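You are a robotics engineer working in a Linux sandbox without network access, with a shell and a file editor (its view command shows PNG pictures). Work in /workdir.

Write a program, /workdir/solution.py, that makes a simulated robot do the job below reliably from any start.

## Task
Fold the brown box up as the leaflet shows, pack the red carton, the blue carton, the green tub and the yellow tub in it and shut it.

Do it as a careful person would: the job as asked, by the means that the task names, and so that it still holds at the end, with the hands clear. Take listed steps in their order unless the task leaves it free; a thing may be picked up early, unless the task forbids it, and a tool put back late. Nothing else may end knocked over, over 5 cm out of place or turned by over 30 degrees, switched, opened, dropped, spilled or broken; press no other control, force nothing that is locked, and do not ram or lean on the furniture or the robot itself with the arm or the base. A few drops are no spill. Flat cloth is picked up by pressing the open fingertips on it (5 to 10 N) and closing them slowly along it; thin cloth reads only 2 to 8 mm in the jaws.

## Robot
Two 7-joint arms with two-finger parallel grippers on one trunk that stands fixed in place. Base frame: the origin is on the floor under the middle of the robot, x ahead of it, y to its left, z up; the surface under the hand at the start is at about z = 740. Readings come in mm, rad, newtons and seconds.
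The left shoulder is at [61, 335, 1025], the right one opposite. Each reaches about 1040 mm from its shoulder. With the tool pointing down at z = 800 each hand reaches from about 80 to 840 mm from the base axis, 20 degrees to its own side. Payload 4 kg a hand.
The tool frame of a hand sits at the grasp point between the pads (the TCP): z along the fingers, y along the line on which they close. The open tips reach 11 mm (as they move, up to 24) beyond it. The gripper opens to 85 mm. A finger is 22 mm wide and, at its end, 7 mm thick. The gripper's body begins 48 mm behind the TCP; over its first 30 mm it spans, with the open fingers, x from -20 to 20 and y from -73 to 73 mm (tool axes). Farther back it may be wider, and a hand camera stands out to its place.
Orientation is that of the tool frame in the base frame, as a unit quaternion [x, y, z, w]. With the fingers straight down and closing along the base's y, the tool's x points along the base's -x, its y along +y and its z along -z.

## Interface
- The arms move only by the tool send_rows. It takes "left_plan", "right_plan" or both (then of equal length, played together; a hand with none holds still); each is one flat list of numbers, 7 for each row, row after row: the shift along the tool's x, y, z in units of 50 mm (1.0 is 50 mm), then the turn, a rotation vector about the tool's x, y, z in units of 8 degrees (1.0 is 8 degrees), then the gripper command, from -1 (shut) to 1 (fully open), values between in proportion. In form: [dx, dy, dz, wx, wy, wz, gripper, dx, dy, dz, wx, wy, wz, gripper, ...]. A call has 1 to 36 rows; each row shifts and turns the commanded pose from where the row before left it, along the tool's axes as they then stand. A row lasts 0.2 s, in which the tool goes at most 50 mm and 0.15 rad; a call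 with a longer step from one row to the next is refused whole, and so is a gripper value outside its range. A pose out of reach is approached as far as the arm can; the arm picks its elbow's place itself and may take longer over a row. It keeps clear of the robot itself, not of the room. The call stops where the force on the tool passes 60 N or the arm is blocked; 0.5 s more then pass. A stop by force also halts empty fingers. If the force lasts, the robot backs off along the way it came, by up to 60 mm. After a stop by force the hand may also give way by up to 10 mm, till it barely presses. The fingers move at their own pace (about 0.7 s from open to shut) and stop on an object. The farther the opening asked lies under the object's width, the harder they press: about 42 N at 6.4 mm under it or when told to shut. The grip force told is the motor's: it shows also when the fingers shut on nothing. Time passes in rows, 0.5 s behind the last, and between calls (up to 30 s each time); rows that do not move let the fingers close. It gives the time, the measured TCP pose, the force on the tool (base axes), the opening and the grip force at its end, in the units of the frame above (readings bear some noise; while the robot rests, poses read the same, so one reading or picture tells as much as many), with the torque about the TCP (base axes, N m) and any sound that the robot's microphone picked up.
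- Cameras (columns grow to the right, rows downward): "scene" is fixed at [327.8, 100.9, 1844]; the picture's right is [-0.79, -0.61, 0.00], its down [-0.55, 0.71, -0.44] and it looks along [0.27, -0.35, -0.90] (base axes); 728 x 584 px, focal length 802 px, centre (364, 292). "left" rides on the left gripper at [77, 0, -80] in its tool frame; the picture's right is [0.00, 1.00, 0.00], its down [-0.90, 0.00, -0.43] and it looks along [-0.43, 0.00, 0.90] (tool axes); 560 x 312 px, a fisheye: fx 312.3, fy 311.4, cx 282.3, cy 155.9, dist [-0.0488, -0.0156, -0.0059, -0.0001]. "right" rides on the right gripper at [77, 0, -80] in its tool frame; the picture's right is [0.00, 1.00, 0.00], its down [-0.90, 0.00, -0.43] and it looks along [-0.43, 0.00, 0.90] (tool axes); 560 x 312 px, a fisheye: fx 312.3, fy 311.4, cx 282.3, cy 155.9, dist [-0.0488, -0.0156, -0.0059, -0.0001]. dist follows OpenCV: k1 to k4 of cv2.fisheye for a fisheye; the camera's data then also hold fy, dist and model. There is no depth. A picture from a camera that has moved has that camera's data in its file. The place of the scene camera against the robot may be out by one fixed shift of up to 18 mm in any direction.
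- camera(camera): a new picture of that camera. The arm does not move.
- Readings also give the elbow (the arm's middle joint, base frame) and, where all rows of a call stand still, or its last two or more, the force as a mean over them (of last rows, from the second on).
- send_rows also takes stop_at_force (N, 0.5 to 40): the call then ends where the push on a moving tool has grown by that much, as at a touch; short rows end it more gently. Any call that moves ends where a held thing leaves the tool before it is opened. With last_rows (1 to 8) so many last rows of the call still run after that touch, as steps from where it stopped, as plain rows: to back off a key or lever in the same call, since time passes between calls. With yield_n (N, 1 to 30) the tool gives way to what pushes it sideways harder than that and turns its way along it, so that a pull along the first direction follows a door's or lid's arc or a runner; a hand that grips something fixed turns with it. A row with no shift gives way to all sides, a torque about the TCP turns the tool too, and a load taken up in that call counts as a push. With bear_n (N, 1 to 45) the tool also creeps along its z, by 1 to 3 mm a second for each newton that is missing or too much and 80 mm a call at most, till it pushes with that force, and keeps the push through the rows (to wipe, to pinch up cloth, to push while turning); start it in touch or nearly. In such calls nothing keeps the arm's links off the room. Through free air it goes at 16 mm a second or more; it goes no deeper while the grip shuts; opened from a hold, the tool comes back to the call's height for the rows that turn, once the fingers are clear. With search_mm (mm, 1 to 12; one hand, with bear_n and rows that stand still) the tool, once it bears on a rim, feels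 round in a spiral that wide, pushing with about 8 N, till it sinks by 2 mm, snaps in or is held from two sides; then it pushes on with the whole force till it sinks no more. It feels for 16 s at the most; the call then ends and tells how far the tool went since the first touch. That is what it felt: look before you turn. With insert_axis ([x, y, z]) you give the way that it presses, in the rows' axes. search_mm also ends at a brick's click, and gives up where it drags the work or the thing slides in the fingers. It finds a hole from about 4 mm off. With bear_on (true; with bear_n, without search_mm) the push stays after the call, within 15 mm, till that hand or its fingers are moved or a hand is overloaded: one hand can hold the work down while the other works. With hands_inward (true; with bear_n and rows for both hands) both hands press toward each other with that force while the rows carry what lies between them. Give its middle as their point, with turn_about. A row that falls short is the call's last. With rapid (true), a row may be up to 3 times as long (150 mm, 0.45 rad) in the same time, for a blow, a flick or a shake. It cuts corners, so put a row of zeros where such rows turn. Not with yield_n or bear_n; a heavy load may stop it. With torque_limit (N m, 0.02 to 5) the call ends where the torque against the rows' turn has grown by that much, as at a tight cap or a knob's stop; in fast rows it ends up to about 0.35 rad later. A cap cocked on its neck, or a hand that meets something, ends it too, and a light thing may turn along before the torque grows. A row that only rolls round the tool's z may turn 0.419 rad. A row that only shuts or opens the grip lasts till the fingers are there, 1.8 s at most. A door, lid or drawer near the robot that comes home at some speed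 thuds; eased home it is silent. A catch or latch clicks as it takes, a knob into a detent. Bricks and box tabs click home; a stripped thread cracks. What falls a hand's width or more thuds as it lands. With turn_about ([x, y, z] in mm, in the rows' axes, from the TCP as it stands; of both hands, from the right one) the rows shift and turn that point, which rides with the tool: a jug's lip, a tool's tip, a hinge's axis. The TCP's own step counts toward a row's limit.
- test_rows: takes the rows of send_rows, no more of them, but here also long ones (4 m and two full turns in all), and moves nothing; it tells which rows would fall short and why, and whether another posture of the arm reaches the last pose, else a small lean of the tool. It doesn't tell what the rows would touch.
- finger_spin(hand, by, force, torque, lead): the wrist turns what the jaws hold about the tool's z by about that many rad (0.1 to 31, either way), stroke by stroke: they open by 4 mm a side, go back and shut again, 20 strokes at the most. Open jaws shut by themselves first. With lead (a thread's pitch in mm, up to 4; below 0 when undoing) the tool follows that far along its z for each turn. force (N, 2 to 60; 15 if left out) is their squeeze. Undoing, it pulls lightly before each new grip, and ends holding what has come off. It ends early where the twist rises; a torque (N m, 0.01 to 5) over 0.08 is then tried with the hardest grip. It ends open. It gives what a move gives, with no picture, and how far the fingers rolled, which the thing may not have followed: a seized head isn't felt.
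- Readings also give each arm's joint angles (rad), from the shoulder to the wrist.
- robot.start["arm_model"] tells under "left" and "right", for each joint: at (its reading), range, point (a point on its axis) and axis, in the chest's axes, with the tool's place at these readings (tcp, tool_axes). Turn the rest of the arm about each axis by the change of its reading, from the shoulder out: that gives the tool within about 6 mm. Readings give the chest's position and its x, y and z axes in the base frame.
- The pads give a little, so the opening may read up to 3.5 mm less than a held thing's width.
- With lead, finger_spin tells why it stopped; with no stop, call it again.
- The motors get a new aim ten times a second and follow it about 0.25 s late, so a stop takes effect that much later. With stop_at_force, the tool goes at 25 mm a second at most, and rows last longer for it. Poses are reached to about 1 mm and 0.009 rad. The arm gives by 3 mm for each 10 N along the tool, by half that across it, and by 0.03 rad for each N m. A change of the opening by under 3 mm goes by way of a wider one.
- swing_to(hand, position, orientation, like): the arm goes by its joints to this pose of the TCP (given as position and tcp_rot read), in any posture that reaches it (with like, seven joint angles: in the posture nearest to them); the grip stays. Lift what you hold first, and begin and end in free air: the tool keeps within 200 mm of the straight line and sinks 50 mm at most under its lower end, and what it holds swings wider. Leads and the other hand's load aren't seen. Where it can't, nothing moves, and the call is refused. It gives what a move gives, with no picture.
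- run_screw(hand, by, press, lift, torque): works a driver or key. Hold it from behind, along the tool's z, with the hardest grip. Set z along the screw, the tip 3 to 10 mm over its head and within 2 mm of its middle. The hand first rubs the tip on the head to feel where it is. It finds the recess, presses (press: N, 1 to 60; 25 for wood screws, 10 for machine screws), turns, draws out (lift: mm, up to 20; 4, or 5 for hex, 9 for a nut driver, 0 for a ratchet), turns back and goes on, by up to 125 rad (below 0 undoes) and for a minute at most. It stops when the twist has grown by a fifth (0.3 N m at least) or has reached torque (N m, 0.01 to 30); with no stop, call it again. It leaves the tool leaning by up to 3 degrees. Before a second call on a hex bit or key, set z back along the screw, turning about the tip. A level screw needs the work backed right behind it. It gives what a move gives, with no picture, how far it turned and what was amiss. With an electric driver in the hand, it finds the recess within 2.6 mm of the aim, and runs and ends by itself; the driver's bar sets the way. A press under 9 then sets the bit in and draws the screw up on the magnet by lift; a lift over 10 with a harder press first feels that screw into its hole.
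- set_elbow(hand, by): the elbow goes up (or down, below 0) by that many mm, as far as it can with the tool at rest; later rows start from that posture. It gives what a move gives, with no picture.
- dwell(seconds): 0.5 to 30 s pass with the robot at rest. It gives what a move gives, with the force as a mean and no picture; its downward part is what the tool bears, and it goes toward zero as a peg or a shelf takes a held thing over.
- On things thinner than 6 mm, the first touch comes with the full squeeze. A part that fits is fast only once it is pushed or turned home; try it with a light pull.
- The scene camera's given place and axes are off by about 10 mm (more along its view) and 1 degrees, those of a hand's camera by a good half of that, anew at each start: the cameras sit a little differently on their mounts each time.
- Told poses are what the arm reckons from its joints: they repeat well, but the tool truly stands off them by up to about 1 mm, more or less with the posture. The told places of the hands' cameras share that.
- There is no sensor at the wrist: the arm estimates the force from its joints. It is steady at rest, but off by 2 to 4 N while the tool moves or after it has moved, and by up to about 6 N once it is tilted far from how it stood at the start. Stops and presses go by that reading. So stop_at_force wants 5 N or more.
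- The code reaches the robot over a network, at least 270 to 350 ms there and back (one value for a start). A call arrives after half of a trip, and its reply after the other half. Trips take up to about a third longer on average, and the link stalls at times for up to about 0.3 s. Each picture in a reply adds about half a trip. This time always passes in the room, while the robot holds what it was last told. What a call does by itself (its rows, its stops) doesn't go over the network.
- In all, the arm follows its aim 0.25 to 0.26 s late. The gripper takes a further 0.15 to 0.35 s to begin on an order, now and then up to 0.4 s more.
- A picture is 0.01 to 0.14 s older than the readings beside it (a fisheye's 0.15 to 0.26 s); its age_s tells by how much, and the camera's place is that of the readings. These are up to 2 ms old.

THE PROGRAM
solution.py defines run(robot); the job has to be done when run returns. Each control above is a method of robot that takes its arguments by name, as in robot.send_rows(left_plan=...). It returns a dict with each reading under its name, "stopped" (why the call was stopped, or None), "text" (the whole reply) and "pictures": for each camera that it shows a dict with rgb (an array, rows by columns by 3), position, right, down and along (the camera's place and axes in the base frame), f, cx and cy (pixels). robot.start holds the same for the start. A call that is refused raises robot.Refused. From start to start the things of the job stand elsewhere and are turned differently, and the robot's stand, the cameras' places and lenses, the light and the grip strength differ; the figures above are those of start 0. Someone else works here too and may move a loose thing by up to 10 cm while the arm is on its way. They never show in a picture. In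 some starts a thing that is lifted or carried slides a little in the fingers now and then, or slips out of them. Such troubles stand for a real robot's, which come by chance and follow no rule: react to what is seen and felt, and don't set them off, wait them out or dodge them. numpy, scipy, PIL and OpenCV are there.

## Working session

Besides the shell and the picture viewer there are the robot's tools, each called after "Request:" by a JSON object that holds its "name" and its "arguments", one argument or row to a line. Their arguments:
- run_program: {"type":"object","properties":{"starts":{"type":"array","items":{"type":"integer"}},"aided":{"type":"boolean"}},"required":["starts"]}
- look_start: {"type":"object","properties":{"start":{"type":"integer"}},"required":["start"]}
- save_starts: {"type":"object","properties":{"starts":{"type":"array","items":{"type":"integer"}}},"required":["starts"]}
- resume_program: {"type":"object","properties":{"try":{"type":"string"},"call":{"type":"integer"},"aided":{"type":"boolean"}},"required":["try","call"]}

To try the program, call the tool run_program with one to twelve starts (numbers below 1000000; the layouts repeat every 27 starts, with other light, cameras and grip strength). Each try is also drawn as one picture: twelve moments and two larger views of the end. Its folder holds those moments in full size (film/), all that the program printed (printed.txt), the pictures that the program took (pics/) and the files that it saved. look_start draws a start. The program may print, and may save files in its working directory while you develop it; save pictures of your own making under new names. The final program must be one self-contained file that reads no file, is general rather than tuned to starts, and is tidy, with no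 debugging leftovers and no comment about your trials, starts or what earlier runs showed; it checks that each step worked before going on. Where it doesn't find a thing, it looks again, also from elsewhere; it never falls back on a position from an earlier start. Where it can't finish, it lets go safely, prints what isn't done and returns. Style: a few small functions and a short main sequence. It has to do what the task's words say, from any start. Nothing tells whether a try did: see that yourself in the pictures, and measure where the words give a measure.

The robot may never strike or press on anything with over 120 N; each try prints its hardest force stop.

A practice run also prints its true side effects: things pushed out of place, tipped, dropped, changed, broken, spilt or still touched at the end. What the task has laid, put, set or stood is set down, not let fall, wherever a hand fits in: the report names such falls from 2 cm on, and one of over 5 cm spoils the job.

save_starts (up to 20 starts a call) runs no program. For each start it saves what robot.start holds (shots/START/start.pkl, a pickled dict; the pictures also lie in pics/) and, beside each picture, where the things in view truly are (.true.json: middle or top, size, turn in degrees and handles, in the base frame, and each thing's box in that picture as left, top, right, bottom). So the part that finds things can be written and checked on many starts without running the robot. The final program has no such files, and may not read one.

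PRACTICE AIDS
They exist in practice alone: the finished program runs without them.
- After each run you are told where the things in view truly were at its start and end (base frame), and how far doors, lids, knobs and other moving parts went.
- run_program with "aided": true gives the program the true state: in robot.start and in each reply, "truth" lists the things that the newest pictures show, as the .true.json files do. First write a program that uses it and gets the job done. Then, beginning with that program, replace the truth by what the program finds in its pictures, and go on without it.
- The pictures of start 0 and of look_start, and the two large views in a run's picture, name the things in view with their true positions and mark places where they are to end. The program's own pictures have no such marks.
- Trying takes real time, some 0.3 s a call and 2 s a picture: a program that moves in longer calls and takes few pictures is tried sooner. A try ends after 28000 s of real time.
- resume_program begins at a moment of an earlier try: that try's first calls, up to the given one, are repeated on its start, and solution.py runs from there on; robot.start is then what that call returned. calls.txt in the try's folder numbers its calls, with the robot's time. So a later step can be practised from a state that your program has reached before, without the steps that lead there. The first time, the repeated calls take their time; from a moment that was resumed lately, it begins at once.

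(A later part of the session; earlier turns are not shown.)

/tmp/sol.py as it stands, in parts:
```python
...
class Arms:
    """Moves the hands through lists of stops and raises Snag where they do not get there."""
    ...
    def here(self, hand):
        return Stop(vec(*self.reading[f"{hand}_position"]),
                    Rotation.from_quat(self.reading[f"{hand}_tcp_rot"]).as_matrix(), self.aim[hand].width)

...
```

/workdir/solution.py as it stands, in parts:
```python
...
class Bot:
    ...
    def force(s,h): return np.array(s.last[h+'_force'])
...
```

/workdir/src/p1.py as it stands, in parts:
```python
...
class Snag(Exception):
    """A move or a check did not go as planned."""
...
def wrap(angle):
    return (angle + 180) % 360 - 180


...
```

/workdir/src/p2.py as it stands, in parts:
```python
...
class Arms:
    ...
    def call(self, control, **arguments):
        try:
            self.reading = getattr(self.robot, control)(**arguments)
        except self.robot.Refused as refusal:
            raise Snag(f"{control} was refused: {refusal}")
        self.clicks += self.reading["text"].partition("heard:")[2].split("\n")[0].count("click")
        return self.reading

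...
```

```bash
cd /workdir; cat > dev/wrap.py <<'E'


# ================= development wrapper
import sys as _sys, pickle as _pk, base64 as _b64, time as _time
np.set_printoptions(precision=1, suppress=True, linewidth=200)
_D = {"n": 0, "T": {}, "skip": None, "job": None}
_NAMES = {"front wall": "front", "wall top": "top", "inner wall": "inner", "back wall": "back", "lid flap": "flap", "left lid wing": "left wing", "right lid wing": "right wing"}
def _sh(n): return "".join(w[0] for w in n.split()) if " " in n else n
def _where():
    f, st = _sys._getframe(2), []
    while f:
        if f.f_globals is globals() and not f.f_code.co_name.startswith(("_", "<")) and f.f_code.co_name not in ("call", "move", "run", "attempt", "fold_pack_and_shut"): st.append(f.f_code.co_name)
        f = f.f_back
    return ">".join(st[::-1])
_call0 = Arms.call
def _call(self, control, **a):
    r = _call0(self, control, **a); _D["n"] += 1
    if control == "camera":
        _D["T"] = {_NAMES.get(t["name"].replace("brown box ", ""), t["name"].replace("brown box ", "")): t for t in r.get("truth") or []}
        print(f"#{_D['n']} pic {a['camera']} {_where()}")
        return r
    extra = " ".join(l for l in r["text"].split("\n") if not l.startswith(("time_s", "left_", "right_", "chest", "truth", "right joints", "left joints")))
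    extra = extra.replace("the force on the tool changed by as much as was asked; the commanded pose now lies on the row's line, as far along as the tool got", "touch")[:200]
    msg = ""
    for h in SIDE:
        F = self.force(h)
        if np.linalg.norm(F) > 6: msg += f" F{h[0]}{np.round(F).astype(int)}"
        if h + "_plan" in a and self.aim[h].position is not None and "bear_n" not in a and "stop_at_force" not in a and len(a[h + "_plan"]) < 252:
            e = self.here(h).position - self.aim[h].position
            if np.linalg.norm(e) > 3: msg += f" e{h[0]}{np.round(e).astype(int)}"
    if extra.strip() or msg or control == "swing_to" or _D.get("loud"):
        print(f"#{_D['n']} t={r['time_s']} {_where()}{msg} {extra}" + (f" {r[a['hand'] + '_joint angles']}" if control == "swing_to" else ""))
    return r
Arms.call = _call
def _report(job, tag=""):
    T, b = _D["T"], job.box
    if b is None: return
    msg = f"   {tag} box {b['x']:.1f},{b['y']:.1f},{b['yaw']:.1f}"
    if "brown box" in T:
        t = T["brown box"]; msg += f" err {b['x'] - t['centre'][0]:.1f},{b['y'] - t['centre'][1]:.1f},{wrap(b['yaw'] - t['yaw']):.1f}" + (f" TILT {t['tilt']}" if t["tilt"] else "")
    for n in PANELS:
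        tr = T.get(n, {}).get("now")
        if abs(b[n]) > 1 or abs(tr or 0) > 1.5: msg += f" {_sh(n)}={b[n]:.0f}" + ("" if tr is None else f"/{tr:.0f}")
    print(msg)
_fit0 = fit_box
def fit_box(*a, **k):
    box, share = _fit0(*a, **k); _report(type("J", (), {"box": box}), f"fit {share:.2f}")
    for c in k.get("cameras", ()): print("   mount", np.round(c.mount, 2).tolist(), np.round(c.tint, 2).tolist())
    return box, share
_spot0 = spot_item
def spot_item(view, name, *a):
    it = _spot0(view, name, *a); t = _D["T"].get(name)
    if it and "note_items" not in _where(): print(f"   {name} {it.centre[:2]} yaw {it.yaw:.0f} miss {it.miss:.1f}" + (f" err {it.centre[:2] - t['centre'][:2]} {(it.yaw - t['yaw'] + 90) % 180 - 90:.0f} tilt {t['tilt']}" if t else ""))
    return it
_att0 = attempt
def attempt(job, step, *arguments, **k):
    key = " ".join((step.__name__,) + arguments)
    if _D["skip"]:
        if key != _D["skip"]: return
        _D["skip"] = None
    if key == _D.get("until"): raise SystemExit
    st = {k: v for k, v in vars(job).items() if k not in ("arms", "cameras", "box", "items")}
    st.update(box=job.box and dict(job.box.state), items={k: tuple(v) for k, v in job.items.items()}, cameras={h: vars(c) for h, c in job.cameras.items()}, widths={h: job.arms.aim[h].width for h in SIDE}, key=key, n=_D["n"])
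    _pk.dump(st, open(f"state_{key.replace(' ', '_')}.pkl", "wb"))
    print(f"=== {key} from call {_D['n']} t={job.arms.reading['time_s']} cpu={_time.process_time():.0f}")
    return _att0(job, step, *arguments, **k)
_sb0 = stand_back
def stand_back(job):
    if not _D["skip"]: _sb0(job)
_Job0 = Job
def Job(robot):
    job = _Job0(robot)
    if _STATE:
        st = _pk.loads(_b64.b64decode(_STATE)); _D["skip"], _D["n"] = st.pop("key"), st.pop("n")
        for h, c in st.pop("cameras").items(): vars(job.cameras[h]).update(c)
        for h, w in st.pop("widths").items(): job.arms.aim[h] = job.arms.here(h)._replace(width=w)
        b = st.pop("box"); job.box = b and Box(**b); job.items = {k: Item(*v) for k, v in st.pop("items").items()}; vars(job).update(st)
    _D["job"] = job
    return job
_run0 = run
def run(robot):
    try: _run0(robot)
    except SystemExit: pass
    print("end t=", _D["job"].arms.reading["time_s"], "calls", _D["n"])
E
cat > dev/build.py <<'E'
"""build.py [final] | [RUN STEP] [until=STEP] [extra=FILE]"""
import sys,glob,base64,pickle
src=''.join(open(f'/workdir/src/p{i}.py').read() for i in (1,2,3))
args=[a for a in sys.argv[1:] if '=' not in a]; opt=dict(a.split('=') for a in sys.argv[1:] if '=' in a)
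if args!=['final']:
    state=''
    if args:
        run=glob.glob(f'/workdir/runs/{args[0]}*')[0]; f=glob.glob(f'{run}/**/state_{args[1]}.pkl',recursive=True)[0]; raw=open(f,'rb').read(); state=base64.b64encode(raw).decode()
        print('resume',run.split('/')[-1],'call',pickle.loads(raw)['n'])
    src+=open('/workdir/dev/wrap.py').read()+f'_STATE={state!r}\n'
    if 'until' in opt: src+=f'_D["until"]={opt["until"].replace("+"," ")!r}\n'
    if 'loud' in opt: src+='_D["loud"]=1\n'
    if 'extra' in opt: src+=open('/workdir/dev/'+opt['extra']).read()
compile(src,'s','exec'); open('/workdir/solution.py','w').write(src)
E
python3 dev/build.py until=fold_side+left
```

```text
(no output)
```

Request:
{"name": "run_program", "arguments": {
  "starts": [0,1,13],
  "aided": true
}}

```text
start 0: the program crashed; ended at 17 s after 8 calls; force stops 0; side effects: none; picture: runs/053_start0/film.png
truly, at the start (base frame, mm): brown box middle [587.0, -235.0, 741.0], turned -82.0 degrees; red carton middle [726.0, 82.0, 756.0], turned -54.0 degrees; brown box inside top [589.0, -235.0, 743.0], turned -82.0 degrees; blue carton middle [640.0, -41.0, 756.0], turned 77.0 degrees; green tub middle [454.0, -489.0, 756.0], turned 27.0 degrees; yellow tub middle [631.0, -500.0, 756.0], turned 78.0 degrees; brown box right front ear middle [499.0, -368.0, 741.0], turned to -0.0 degrees (shut 90.0, open 0.0); brown box right side middle [605.0, -353.0, 741.0], turned to 0.0 degrees (shut 90.0, open 0.0); pivot pin middle [707.0, 462.0, 749.0], turned -90.0 degrees; brown box front wall middle [484.0, -250.0, 741.0], turned to -0.0 degrees (shut 90.0, open 0.0); brown box wall top middle [458.0, -254.0, 741.0], turned to -0.0 degrees (shut 90.0, open 0.0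); brown box inner wall middle [433.0, -258.0, 741.0], turned to 0.0 degrees (shut 90.0, open 0.0); ball knob middle [715.0, 392.0, 754.0], turned -90.0 degrees; brown box right back ear middle [707.0, -337.0, 741.0], turned to 0.0 degrees (shut 90.0, open 0.0); red lever middle [775.0, 517.0, 756.0], turned -93.0 degrees; brown box back wall middle [690.0, -220.0, 741.0], turned to -0.0 degrees (shut 90.0, open 0.0)
truly, at the end (base frame, mm): brown box middle [587.0, -235.0, 741.0], turned -82.0 degrees; red carton middle [726.0, 82.0, 756.0], turned -54.0 degrees; brown box inside top [589.0, -235.0, 743.0], turned -82.0 degrees; blue carton middle [640.0, -41.0, 756.0], turned 77.0 degrees; green tub middle [454.0, -489.0, 756.0], turned 27.0 degrees; yellow tub middle [631.0, -500.0, 756.0], turned 78.0 degrees; ball knob middle [715.0, 392.0, 754.0], turned -90.0 degrees; pivot pin middle [707.0, 462.0, 749.0], turned -90.0 degrees
truly, parts that move: brown box right front ear turns from 90 (shut) to 0 (open) degrees: -0 at the start, -0 to -0 on the way, -0 at the end; brown box right side turns from 90 (shut) to 0 (open) degrees: 0 at the start, 0 to 0 on the way, 0 at the end; brown box front wall turns from 90 (shut) to 0 (open) degrees: -0 at the start, -0 to -0 on the way, -0 at the end; brown box wall top turns from 90 (shut) to 0 (open) degrees: -0 at the start, -0 to -0 on the way, -0 at the end; brown box inner wall turns from 90 (shut) to 0 (open) degrees: 0 at the start, 0 to 0 on the way, 0 at the end; brown box right back ear turns from 90 (shut) to 0 (open) degrees: 0 at the start, 0 to 0 on the way, 0 at the end; brown box back wall turns from 90 (shut) to 0 (open) degrees: -0 at the start, -0 to -0 on the way, -0 at the end
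#2 t=6.3 stand_back>stand_back>swing  [-0.356, 0.365, 0.049, 1.489, -0.021, 1.286, -1.168]
#5 t=12.6 stand_back>stand_back>swing  [0.182, 0.316, -0.04, 1.566, 0.017, 1.262, -1.796]
=== take_stock from call 6 t=14.2 cpu=0
#8 pic right take_stock>sweep>look>see
Traceback (most recent call last):
  File "solution.py", line 1321, in run
    try: _run0(robot)
         ~~~~~^^^^^^^
  File "solution.py", line 1235, in run
    fold_pack_and_shut(job)
    ~~~~~~~~~~~~~~~~~~^^^^^
  File "solution.py", line 1220, in fold_pack_and_shut
    attempt(job, take_stock)
    ~~~~~~~^^^^^^^^^^^^^^^^^
  File "solution.py", line 1305, in attempt
    return _att0(job, step, *arguments, **k)
  File "solution.py", line 694, in attempt
    return step(job, *arguments)
  File "solution.py", line 705, in take_stock
    views = job.sweep()
  File "solution.py", line 581, in sweep
    return [self.look("right", vec(580, y, TABLE), 470) for y in (-690, -460, -230, 0)]
            ~~~~~~~~~^^^^^^^^^^^^^^^^^^^^^^^^^^^^^^^^^^
  File "solution.py", line 576, in look
    self.arms.travel(hand, viewpoint(hand, target, side, distance))
    ~~~~~~~~~~~~~~~~^^^^^^^^^^^^^^^^^^^^^^^^^^^^^^^^^^^^^^^^^^^^^^^
  File "solution.py", line 534, in travel
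    here = self.here(hand)
  File "solution.py", line 484, in here
    return Stop(vec(*self.reading[f"{hand}_position"]),
                     ~~~~~~~~~~~~^^^^^^^^^^^^^^^^^^^^
KeyError: 'right_position'

start 1: the program crashed; ended at 27 s after 8 calls; force stops 0; side effects: none; picture: runs/053_start1/film.png
truly, at the start (base frame, mm): brown box middle [641.0, -179.0, 741.0], turned 122.0 degrees; red carton middle [507.0, 16.0, 756.0], turned 166.0 degrees; brown box inside top [640.0, -180.0, 743.0], turned 122.0 degrees; blue carton middle [426.0, -79.0, 756.0], turned 149.0 degrees; green tub middle [395.0, -467.0, 756.0], turned -100.0 degrees; yellow tub middle [584.0, -537.0, 756.0], turned -159.0 degrees; brown box right side middle [579.0, -78.0, 741.0], turned to 0.0 degrees (shut 90.0, open 0.0); brown box right back ear middle [491.0, -132.0, 741.0], turned to 0.0 degrees (shut 90.0, open 0.0); brown box right front ear middle [670.0, -22.0, 741.0], turned to -0.0 degrees (shut 90.0, open 0.0); brown box left lid wing middle [524.0, -380.0, 741.0], turned to 0.0 degrees (shut 90.0, open 0.0); brown box back wall middle [553.0, -234.0, 741.0], turned to -0.0 degrees (shut 90.0, open 0.0); brown box front wall middle [730.0, -124.0, 741.0], turned to -0.0 degrees (shut 90.0, open 0.0); brown box right lid wing middle [409.0, -195.0, 741.0], turned to 0.0 degrees (shut 90.0, open 0.0); brown box lid flap middle [388.0, -336.0, 741.0], turned to 0.0 degrees (shut 90.0, open 0.0); brown box wall top middle [752.0, -110.0, 741.0], turned to -0.0 degrees (shut 90.0, open 0.0); brown box inner wall middle [774.0, -97.0, 741.0], turned to 0.0 degrees (shut 90.0, open 0.0)
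truly, at the end (base frame, mm): brown box middle [641.0, -179.0, 741.0], turned 122.0 degrees; red carton middle [507.0, 16.0, 756.0], turned 166.0 degrees; brown box inside top [640.0, -180.0, 743.0], turned 122.0 degrees; blue carton middle [426.0, -79.0, 756.0], turned 149.0 degrees; green tub middle [395.0, -467.0, 756.0], turned -100.0 degrees; yellow tub middle [584.0, -537.0, 756.0], turned -159.0 degrees; ball knob middle [665.0, 392.0, 754.0], turned -90.0 degrees; pivot pin middle [657.0, 462.0, 749.0], turned -90.0 degrees; brown box right front ear middle [670.0, -22.0, 741.0], turned to -0.0 degrees (shut 90.0, open 0.0); brown box right side middle [579.0, -78.0, 741.0], turned to 0.0 degrees (shut 90.0, open 0.0)
truly, parts that move: brown box right side turns from 90 (shut) to 0 (open) degrees: 0 at the start, 0 to 0 on the way, 0 at the end; brown box right back ear turns from 90 (shut) to 0 (open) degrees: 0 at the start, 0 to 0 on the way, 0 at the end; brown box right front ear turns from 90 (shut) to 0 (open) degrees: -0 at the start, -0 to -0 on the way, -0 at the end; brown box left lid wing turns from 90 (shut) to 0 (open) degrees: 0 at the start, 0 to 0 on the way, 0 at the end; brown box back wall turns from 90 (shut) to 0 (open) degrees: -0 at the start, -0 to -0 on the way, -0 at the end; brown box front wall turns from 90 (shut) to 0 (open) degrees: -0 at the start, -0 to -0 on the way, -0 at the end; brown box right lid wing turns from 90 (shut) to 0 (open) degrees: 0 at the start, 0 to 0 on the way, 0 at the end; brown box lid flap turns from 90 (shut) to 0 (open) degrees: 0 at the start, 0 to 0 on the way, 0 at the end
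#2 t=6.1 stand_back>stand_back>swing  [-0.365, 0.368, 0.033, 1.487, -0.01, 1.288, -1.173]
#5 t=22.6 stand_back>stand_back>swing  [0.175, 0.314, -0.047, 1.566, 0.017, 1.26, -1.792]
=== take_stock from call 6 t=24.2 cpu=0
#8 pic right take_stock>sweep>look>see
Traceback (most recent call last):
  File "solution.py", line 1321, in run
    try: _run0(robot)
         ~~~~~^^^^^^^
  File "solution.py", line 1235, in run
    fold_pack_and_shut(job)
    ~~~~~~~~~~~~~~~~~~^^^^^
  File "solution.py", line 1220, in fold_pack_and_shut
    attempt(job, take_stock)
    ~~~~~~~^^^^^^^^^^^^^^^^^
  File "solution.py", line 1305, in attempt
    return _att0(job, step, *arguments, **k)
  File "solution.py", line 694, in attempt
    return step(job, *arguments)
  File "solution.py", line 705, in take_stock
    views = job.sweep()
  File "solution.py", line 581, in sweep
    return [self.look("right", vec(580, y, TABLE), 470) for y in (-690, -460, -230, 0)]
            ~~~~~~~~~^^^^^^^^^^^^^^^^^^^^^^^^^^^^^^^^^^
  File "solution.py", line 576, in look
    self.arms.travel(hand, viewpoint(hand, target, side, distance))
    ~~~~~~~~~~~~~~~~^^^^^^^^^^^^^^^^^^^^^^^^^^^^^^^^^^^^^^^^^^^^^^^
  File "solution.py", line 534, in travel
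    here = self.here(hand)
  File "solution.py", line 484, in here
    return Stop(vec(*self.reading[f"{hand}_position"]),
                     ~~~~~~~~~~~~^^^^^^^^^^^^^^^^^^^^
KeyError: 'right_position'

start 13: the program crashed; ended at 27 s after 8 calls; force stops 0; side effects: none; picture: runs/053_start13/film.png
truly, at the start (base frame, mm): brown box middle [621.0, -264.0, 741.0], turned -93.0 degrees; red carton middle [691.0, -34.0, 756.0], turned 167.0 degrees; brown box inside top [622.0, -264.0, 743.0], turned -93.0 degrees; blue carton middle [588.0, -19.0, 756.0], turned 18.0 degrees; green tub middle [559.0, -490.0, 756.0], turned 29.0 degrees; yellow tub middle [650.0, -481.0, 756.0], turned -139.0 degrees; brown box right front ear middle [508.0, -377.0, 741.0], turned to -0.0 degrees (shut 90.0, open 0.0); brown box left front ear middle [520.0, -140.0, 741.0], turned to -0.0 degrees (shut 90.0, open 0.0); brown box right side middle [615.0, -383.0, 741.0], turned to 0.0 degrees (shut 90.0, open 0.0); brown box wall top middle [491.0, -257.0, 741.0], turned to -0.0 degrees (shut 90.0, open 0.0); brown box inner wall middle [465.0, -256.0, 741.0], turned to 0.0 degrees (shut 90.0, open 0.0); brown box front wall middle [517.0, -259.0, 741.0], turned to -0.0 degrees (shut 90.0, open 0.0); brown box left side middle [627.0, -145.0, 741.0], turned to 0.0 degrees (shut 90.0, open 0.0); brown box right back ear middle [718.0, -388.0, 741.0], turned to 0.0 degrees (shut 90.0, open 0.0); brown box left back ear middle [731.0, -151.0, 741.0], turned to 0.0 degrees (shut 90.0, open 0.0); brown box back wall middle [725.0, -270.0, 741.0], turned to -0.0 degrees (shut 90.0, open 0.0)
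truly, at the end (base frame, mm): brown box middle [621.0, -264.0, 741.0], turned -93.0 degrees; red carton middle [691.0, -34.0, 756.0], turned 167.0 degrees; brown box inside top [622.0, -264.0, 743.0], turned -93.0 degrees; blue carton middle [588.0, -19.0, 756.0], turned 18.0 degrees; green tub middle [559.0, -490.0, 756.0], turned 29.0 degrees; yellow tub middle [650.0, -481.0, 756.0], turned -139.0 degrees; ball knob middle [715.0, 392.0, 754.0], turned -90.0 degrees; pivot pin middle [707.0, 462.0, 749.0], turned -90.0 degrees
truly, parts that move: brown box right front ear turns from 90 (shut) to 0 (open) degrees: -0 at the start, -0 to -0 on the way, -0 at the end; brown box left front ear turns from 90 (shut) to 0 (open) degrees: -0 at the start, -0 to -0 on the way, -0 at the end; brown box right side turns from 90 (shut) to 0 (open) degrees: 0 at the start, 0 to 0 on the way, 0 at the end; brown box wall top turns from 90 (shut) to 0 (open) degrees: -0 at the start, -0 to -0 on the way, -0 at the end; brown box inner wall turns from 90 (shut) to 0 (open) degrees: 0 at the start, 0 to 0 on the way, 0 at the end; brown box front wall turns from 90 (shut) to 0 (open) degrees: -0 at the start, -0 to -0 on the way, -0 at the end; brown box left side turns from 90 (shut) to 0 (open) degrees: 0 at the start, 0 to 0 on the way, 0 at the end; brown box right back ear turns from 90 (shut) to 0 (open) degrees: 0 at the start, 0 to 0 on the way, 0 at the end
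#2 t=5.9 stand_back>stand_back>swing  [-0.37, 0.365, 0.026, 1.491, -0.012, 1.285, -1.173]
#5 t=22.2 stand_back>stand_back>swing  [0.195, 0.312, -0.016, 1.569, 0.005, 1.258, -1.78]
=== take_stock from call 6 t=23.8 cpu=0
#8 pic right take_stock>sweep>look>see
Traceback (most recent call last):
  File "solution.py", line 1321, in run
    try: _run0(robot)
         ~~~~~^^^^^^^
  File "solution.py", line 1235, in run
    fold_pack_and_shut(job)
    ~~~~~~~~~~~~~~~~~~^^^^^
  File "solution.py", line 1220, in fold_pack_and_shut
    attempt(job, take_stock)
    ~~~~~~~^^^^^^^^^^^^^^^^^
  File "solution.py", line 1305, in attempt
    return _att0(job, step, *arguments, **k)
  File "solution.py", line 694, in attempt
    return step(job, *arguments)
  File "solution.py", line 705, in take_stock
    views = job.sweep()
  File "solution.py", line 581, in sweep
    return [self.look("right", vec(580, y, TABLE), 470) for y in (-690, -460, -230, 0)]
            ~~~~~~~~~^^^^^^^^^^^^^^^^^^^^^^^^^^^^^^^^^^
  File "solution.py", line 576, in look
    self.arms.travel(hand, viewpoint(hand, target, side, distance))
    ~~~~~~~~~~~~~~~~^^^^^^^^^^^^^^^^^^^^^^^^^^^^^^^^^^^^^^^^^^^^^^^
  File "solution.py", line 534, in travel
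    here = self.here(hand)
  File "solution.py", line 484, in here
    return Stop(vec(*self.reading[f"{hand}_position"]),
                     ~~~~~~~~~~~~^^^^^^^^^^^^^^^^^^^^
KeyError: 'right_position'
```

```bash
cd /workdir; cat runs/053_start1/calls.txt; ls -la --time-style=full-iso runs/053_start*/film.png runs/053_start*/solution.py runs/053_start*/pics/008*png
```

```text
1 1.4 s send_rows
2 6.1 s swing_to
3 7.8 s send_rows
4 9.2 s send_rows
5 22.6 s swing_to
6 24.2 s send_rows
7 26.2 s send_rows
8 26.6 s camera
-rw-r--r-- 1 agent agent 799414 1970-01-01 00:00:00.000000000 +0000 runs/053_start0/film.png
-rw-r--r-- 1 agent agent  60040 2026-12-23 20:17:33.920228616 +0000 runs/053_start0/solution.py
-rw-r--r-- 1 agent agent 857165 1970-01-01 00:00:00.000000000 +0000 runs/053_start1/film.png
-rw-r--r-- 1 agent agent  60040 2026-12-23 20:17:33.762181313 +0000 runs/053_start1/solution.py
-rw-r--r-- 1 agent agent 825539 1970-01-01 00:00:00.000000000 +0000 runs/053_start13/film.png
-rw-r--r-- 1 agent agent  60040 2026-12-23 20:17:32.658185553 +0000 runs/053_start13/solution.pyls: cannot access 'runs/053_start*/pics/008*png': No such file or directory
```

View /workdir/runs/053_start1/film.png

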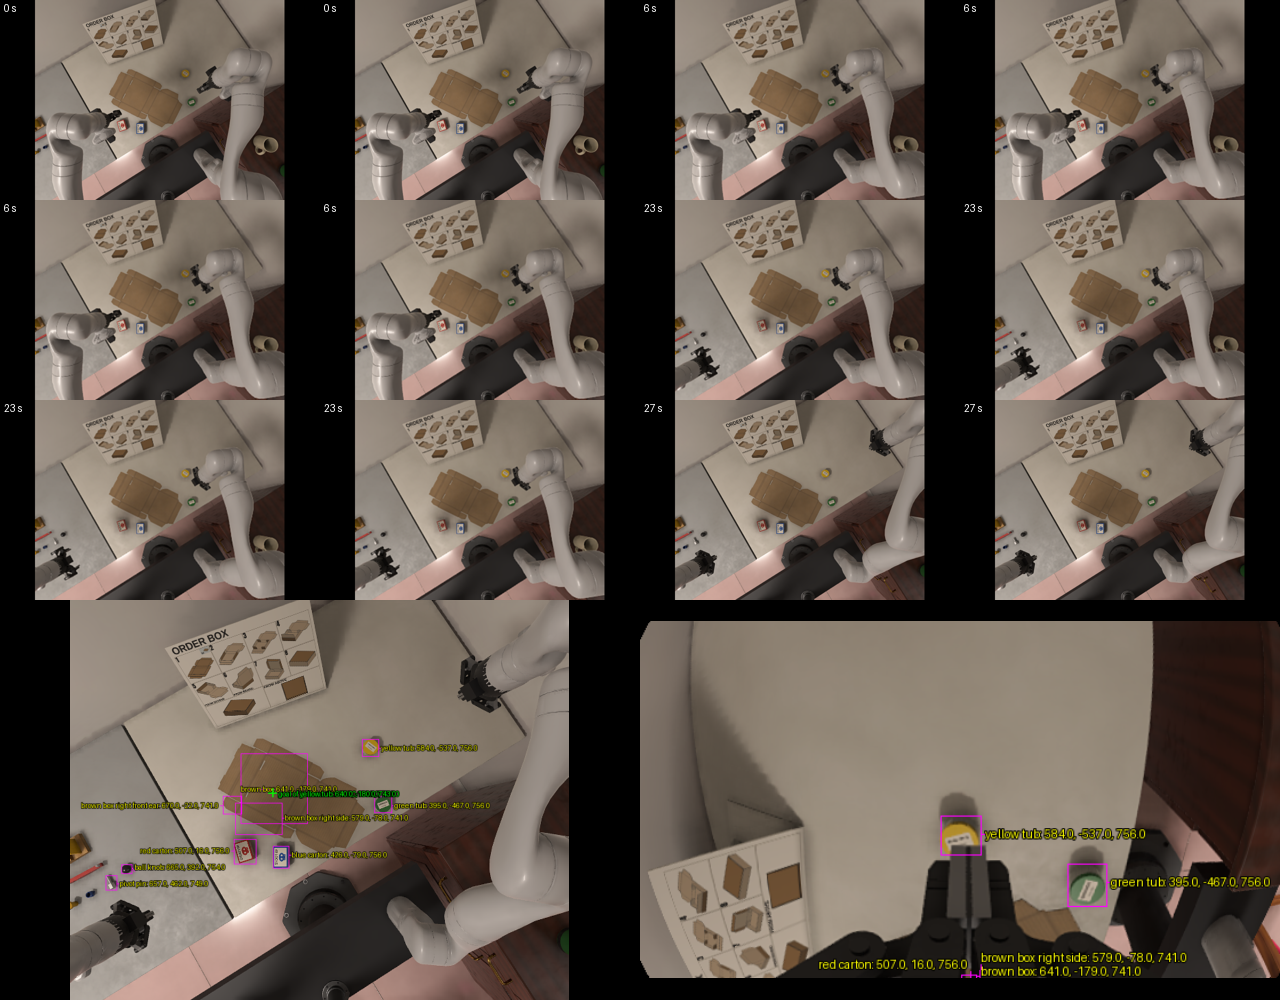

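```bash
cd /workdir; ls runs/053_start1/pics; python3 - <<'E'
s=open('src/p2.py').read()
s=s.replace("""        try:
            self.reading = getattr(self.robot, control)(**arguments)
        except self.robot.Refused as refusal:
            raise Snag(f"{control} was refused: {refusal}")
""","""        try:
            self.reading = {**self.reading, **getattr(self.robot, control)(**arguments)}
        except self.robot.Refused as refusal:
            raise Snag(f"{control} was refused: {refusal}")
""")
open('src/p2.py','w').write(s)
E
python3 dev/build.py until=fold_ears+right
```

```text
000_left.json
000_left.png
000_right.json
000_right.png
000_scene.json
000_scene.png
010_right.json
010_right.png
```

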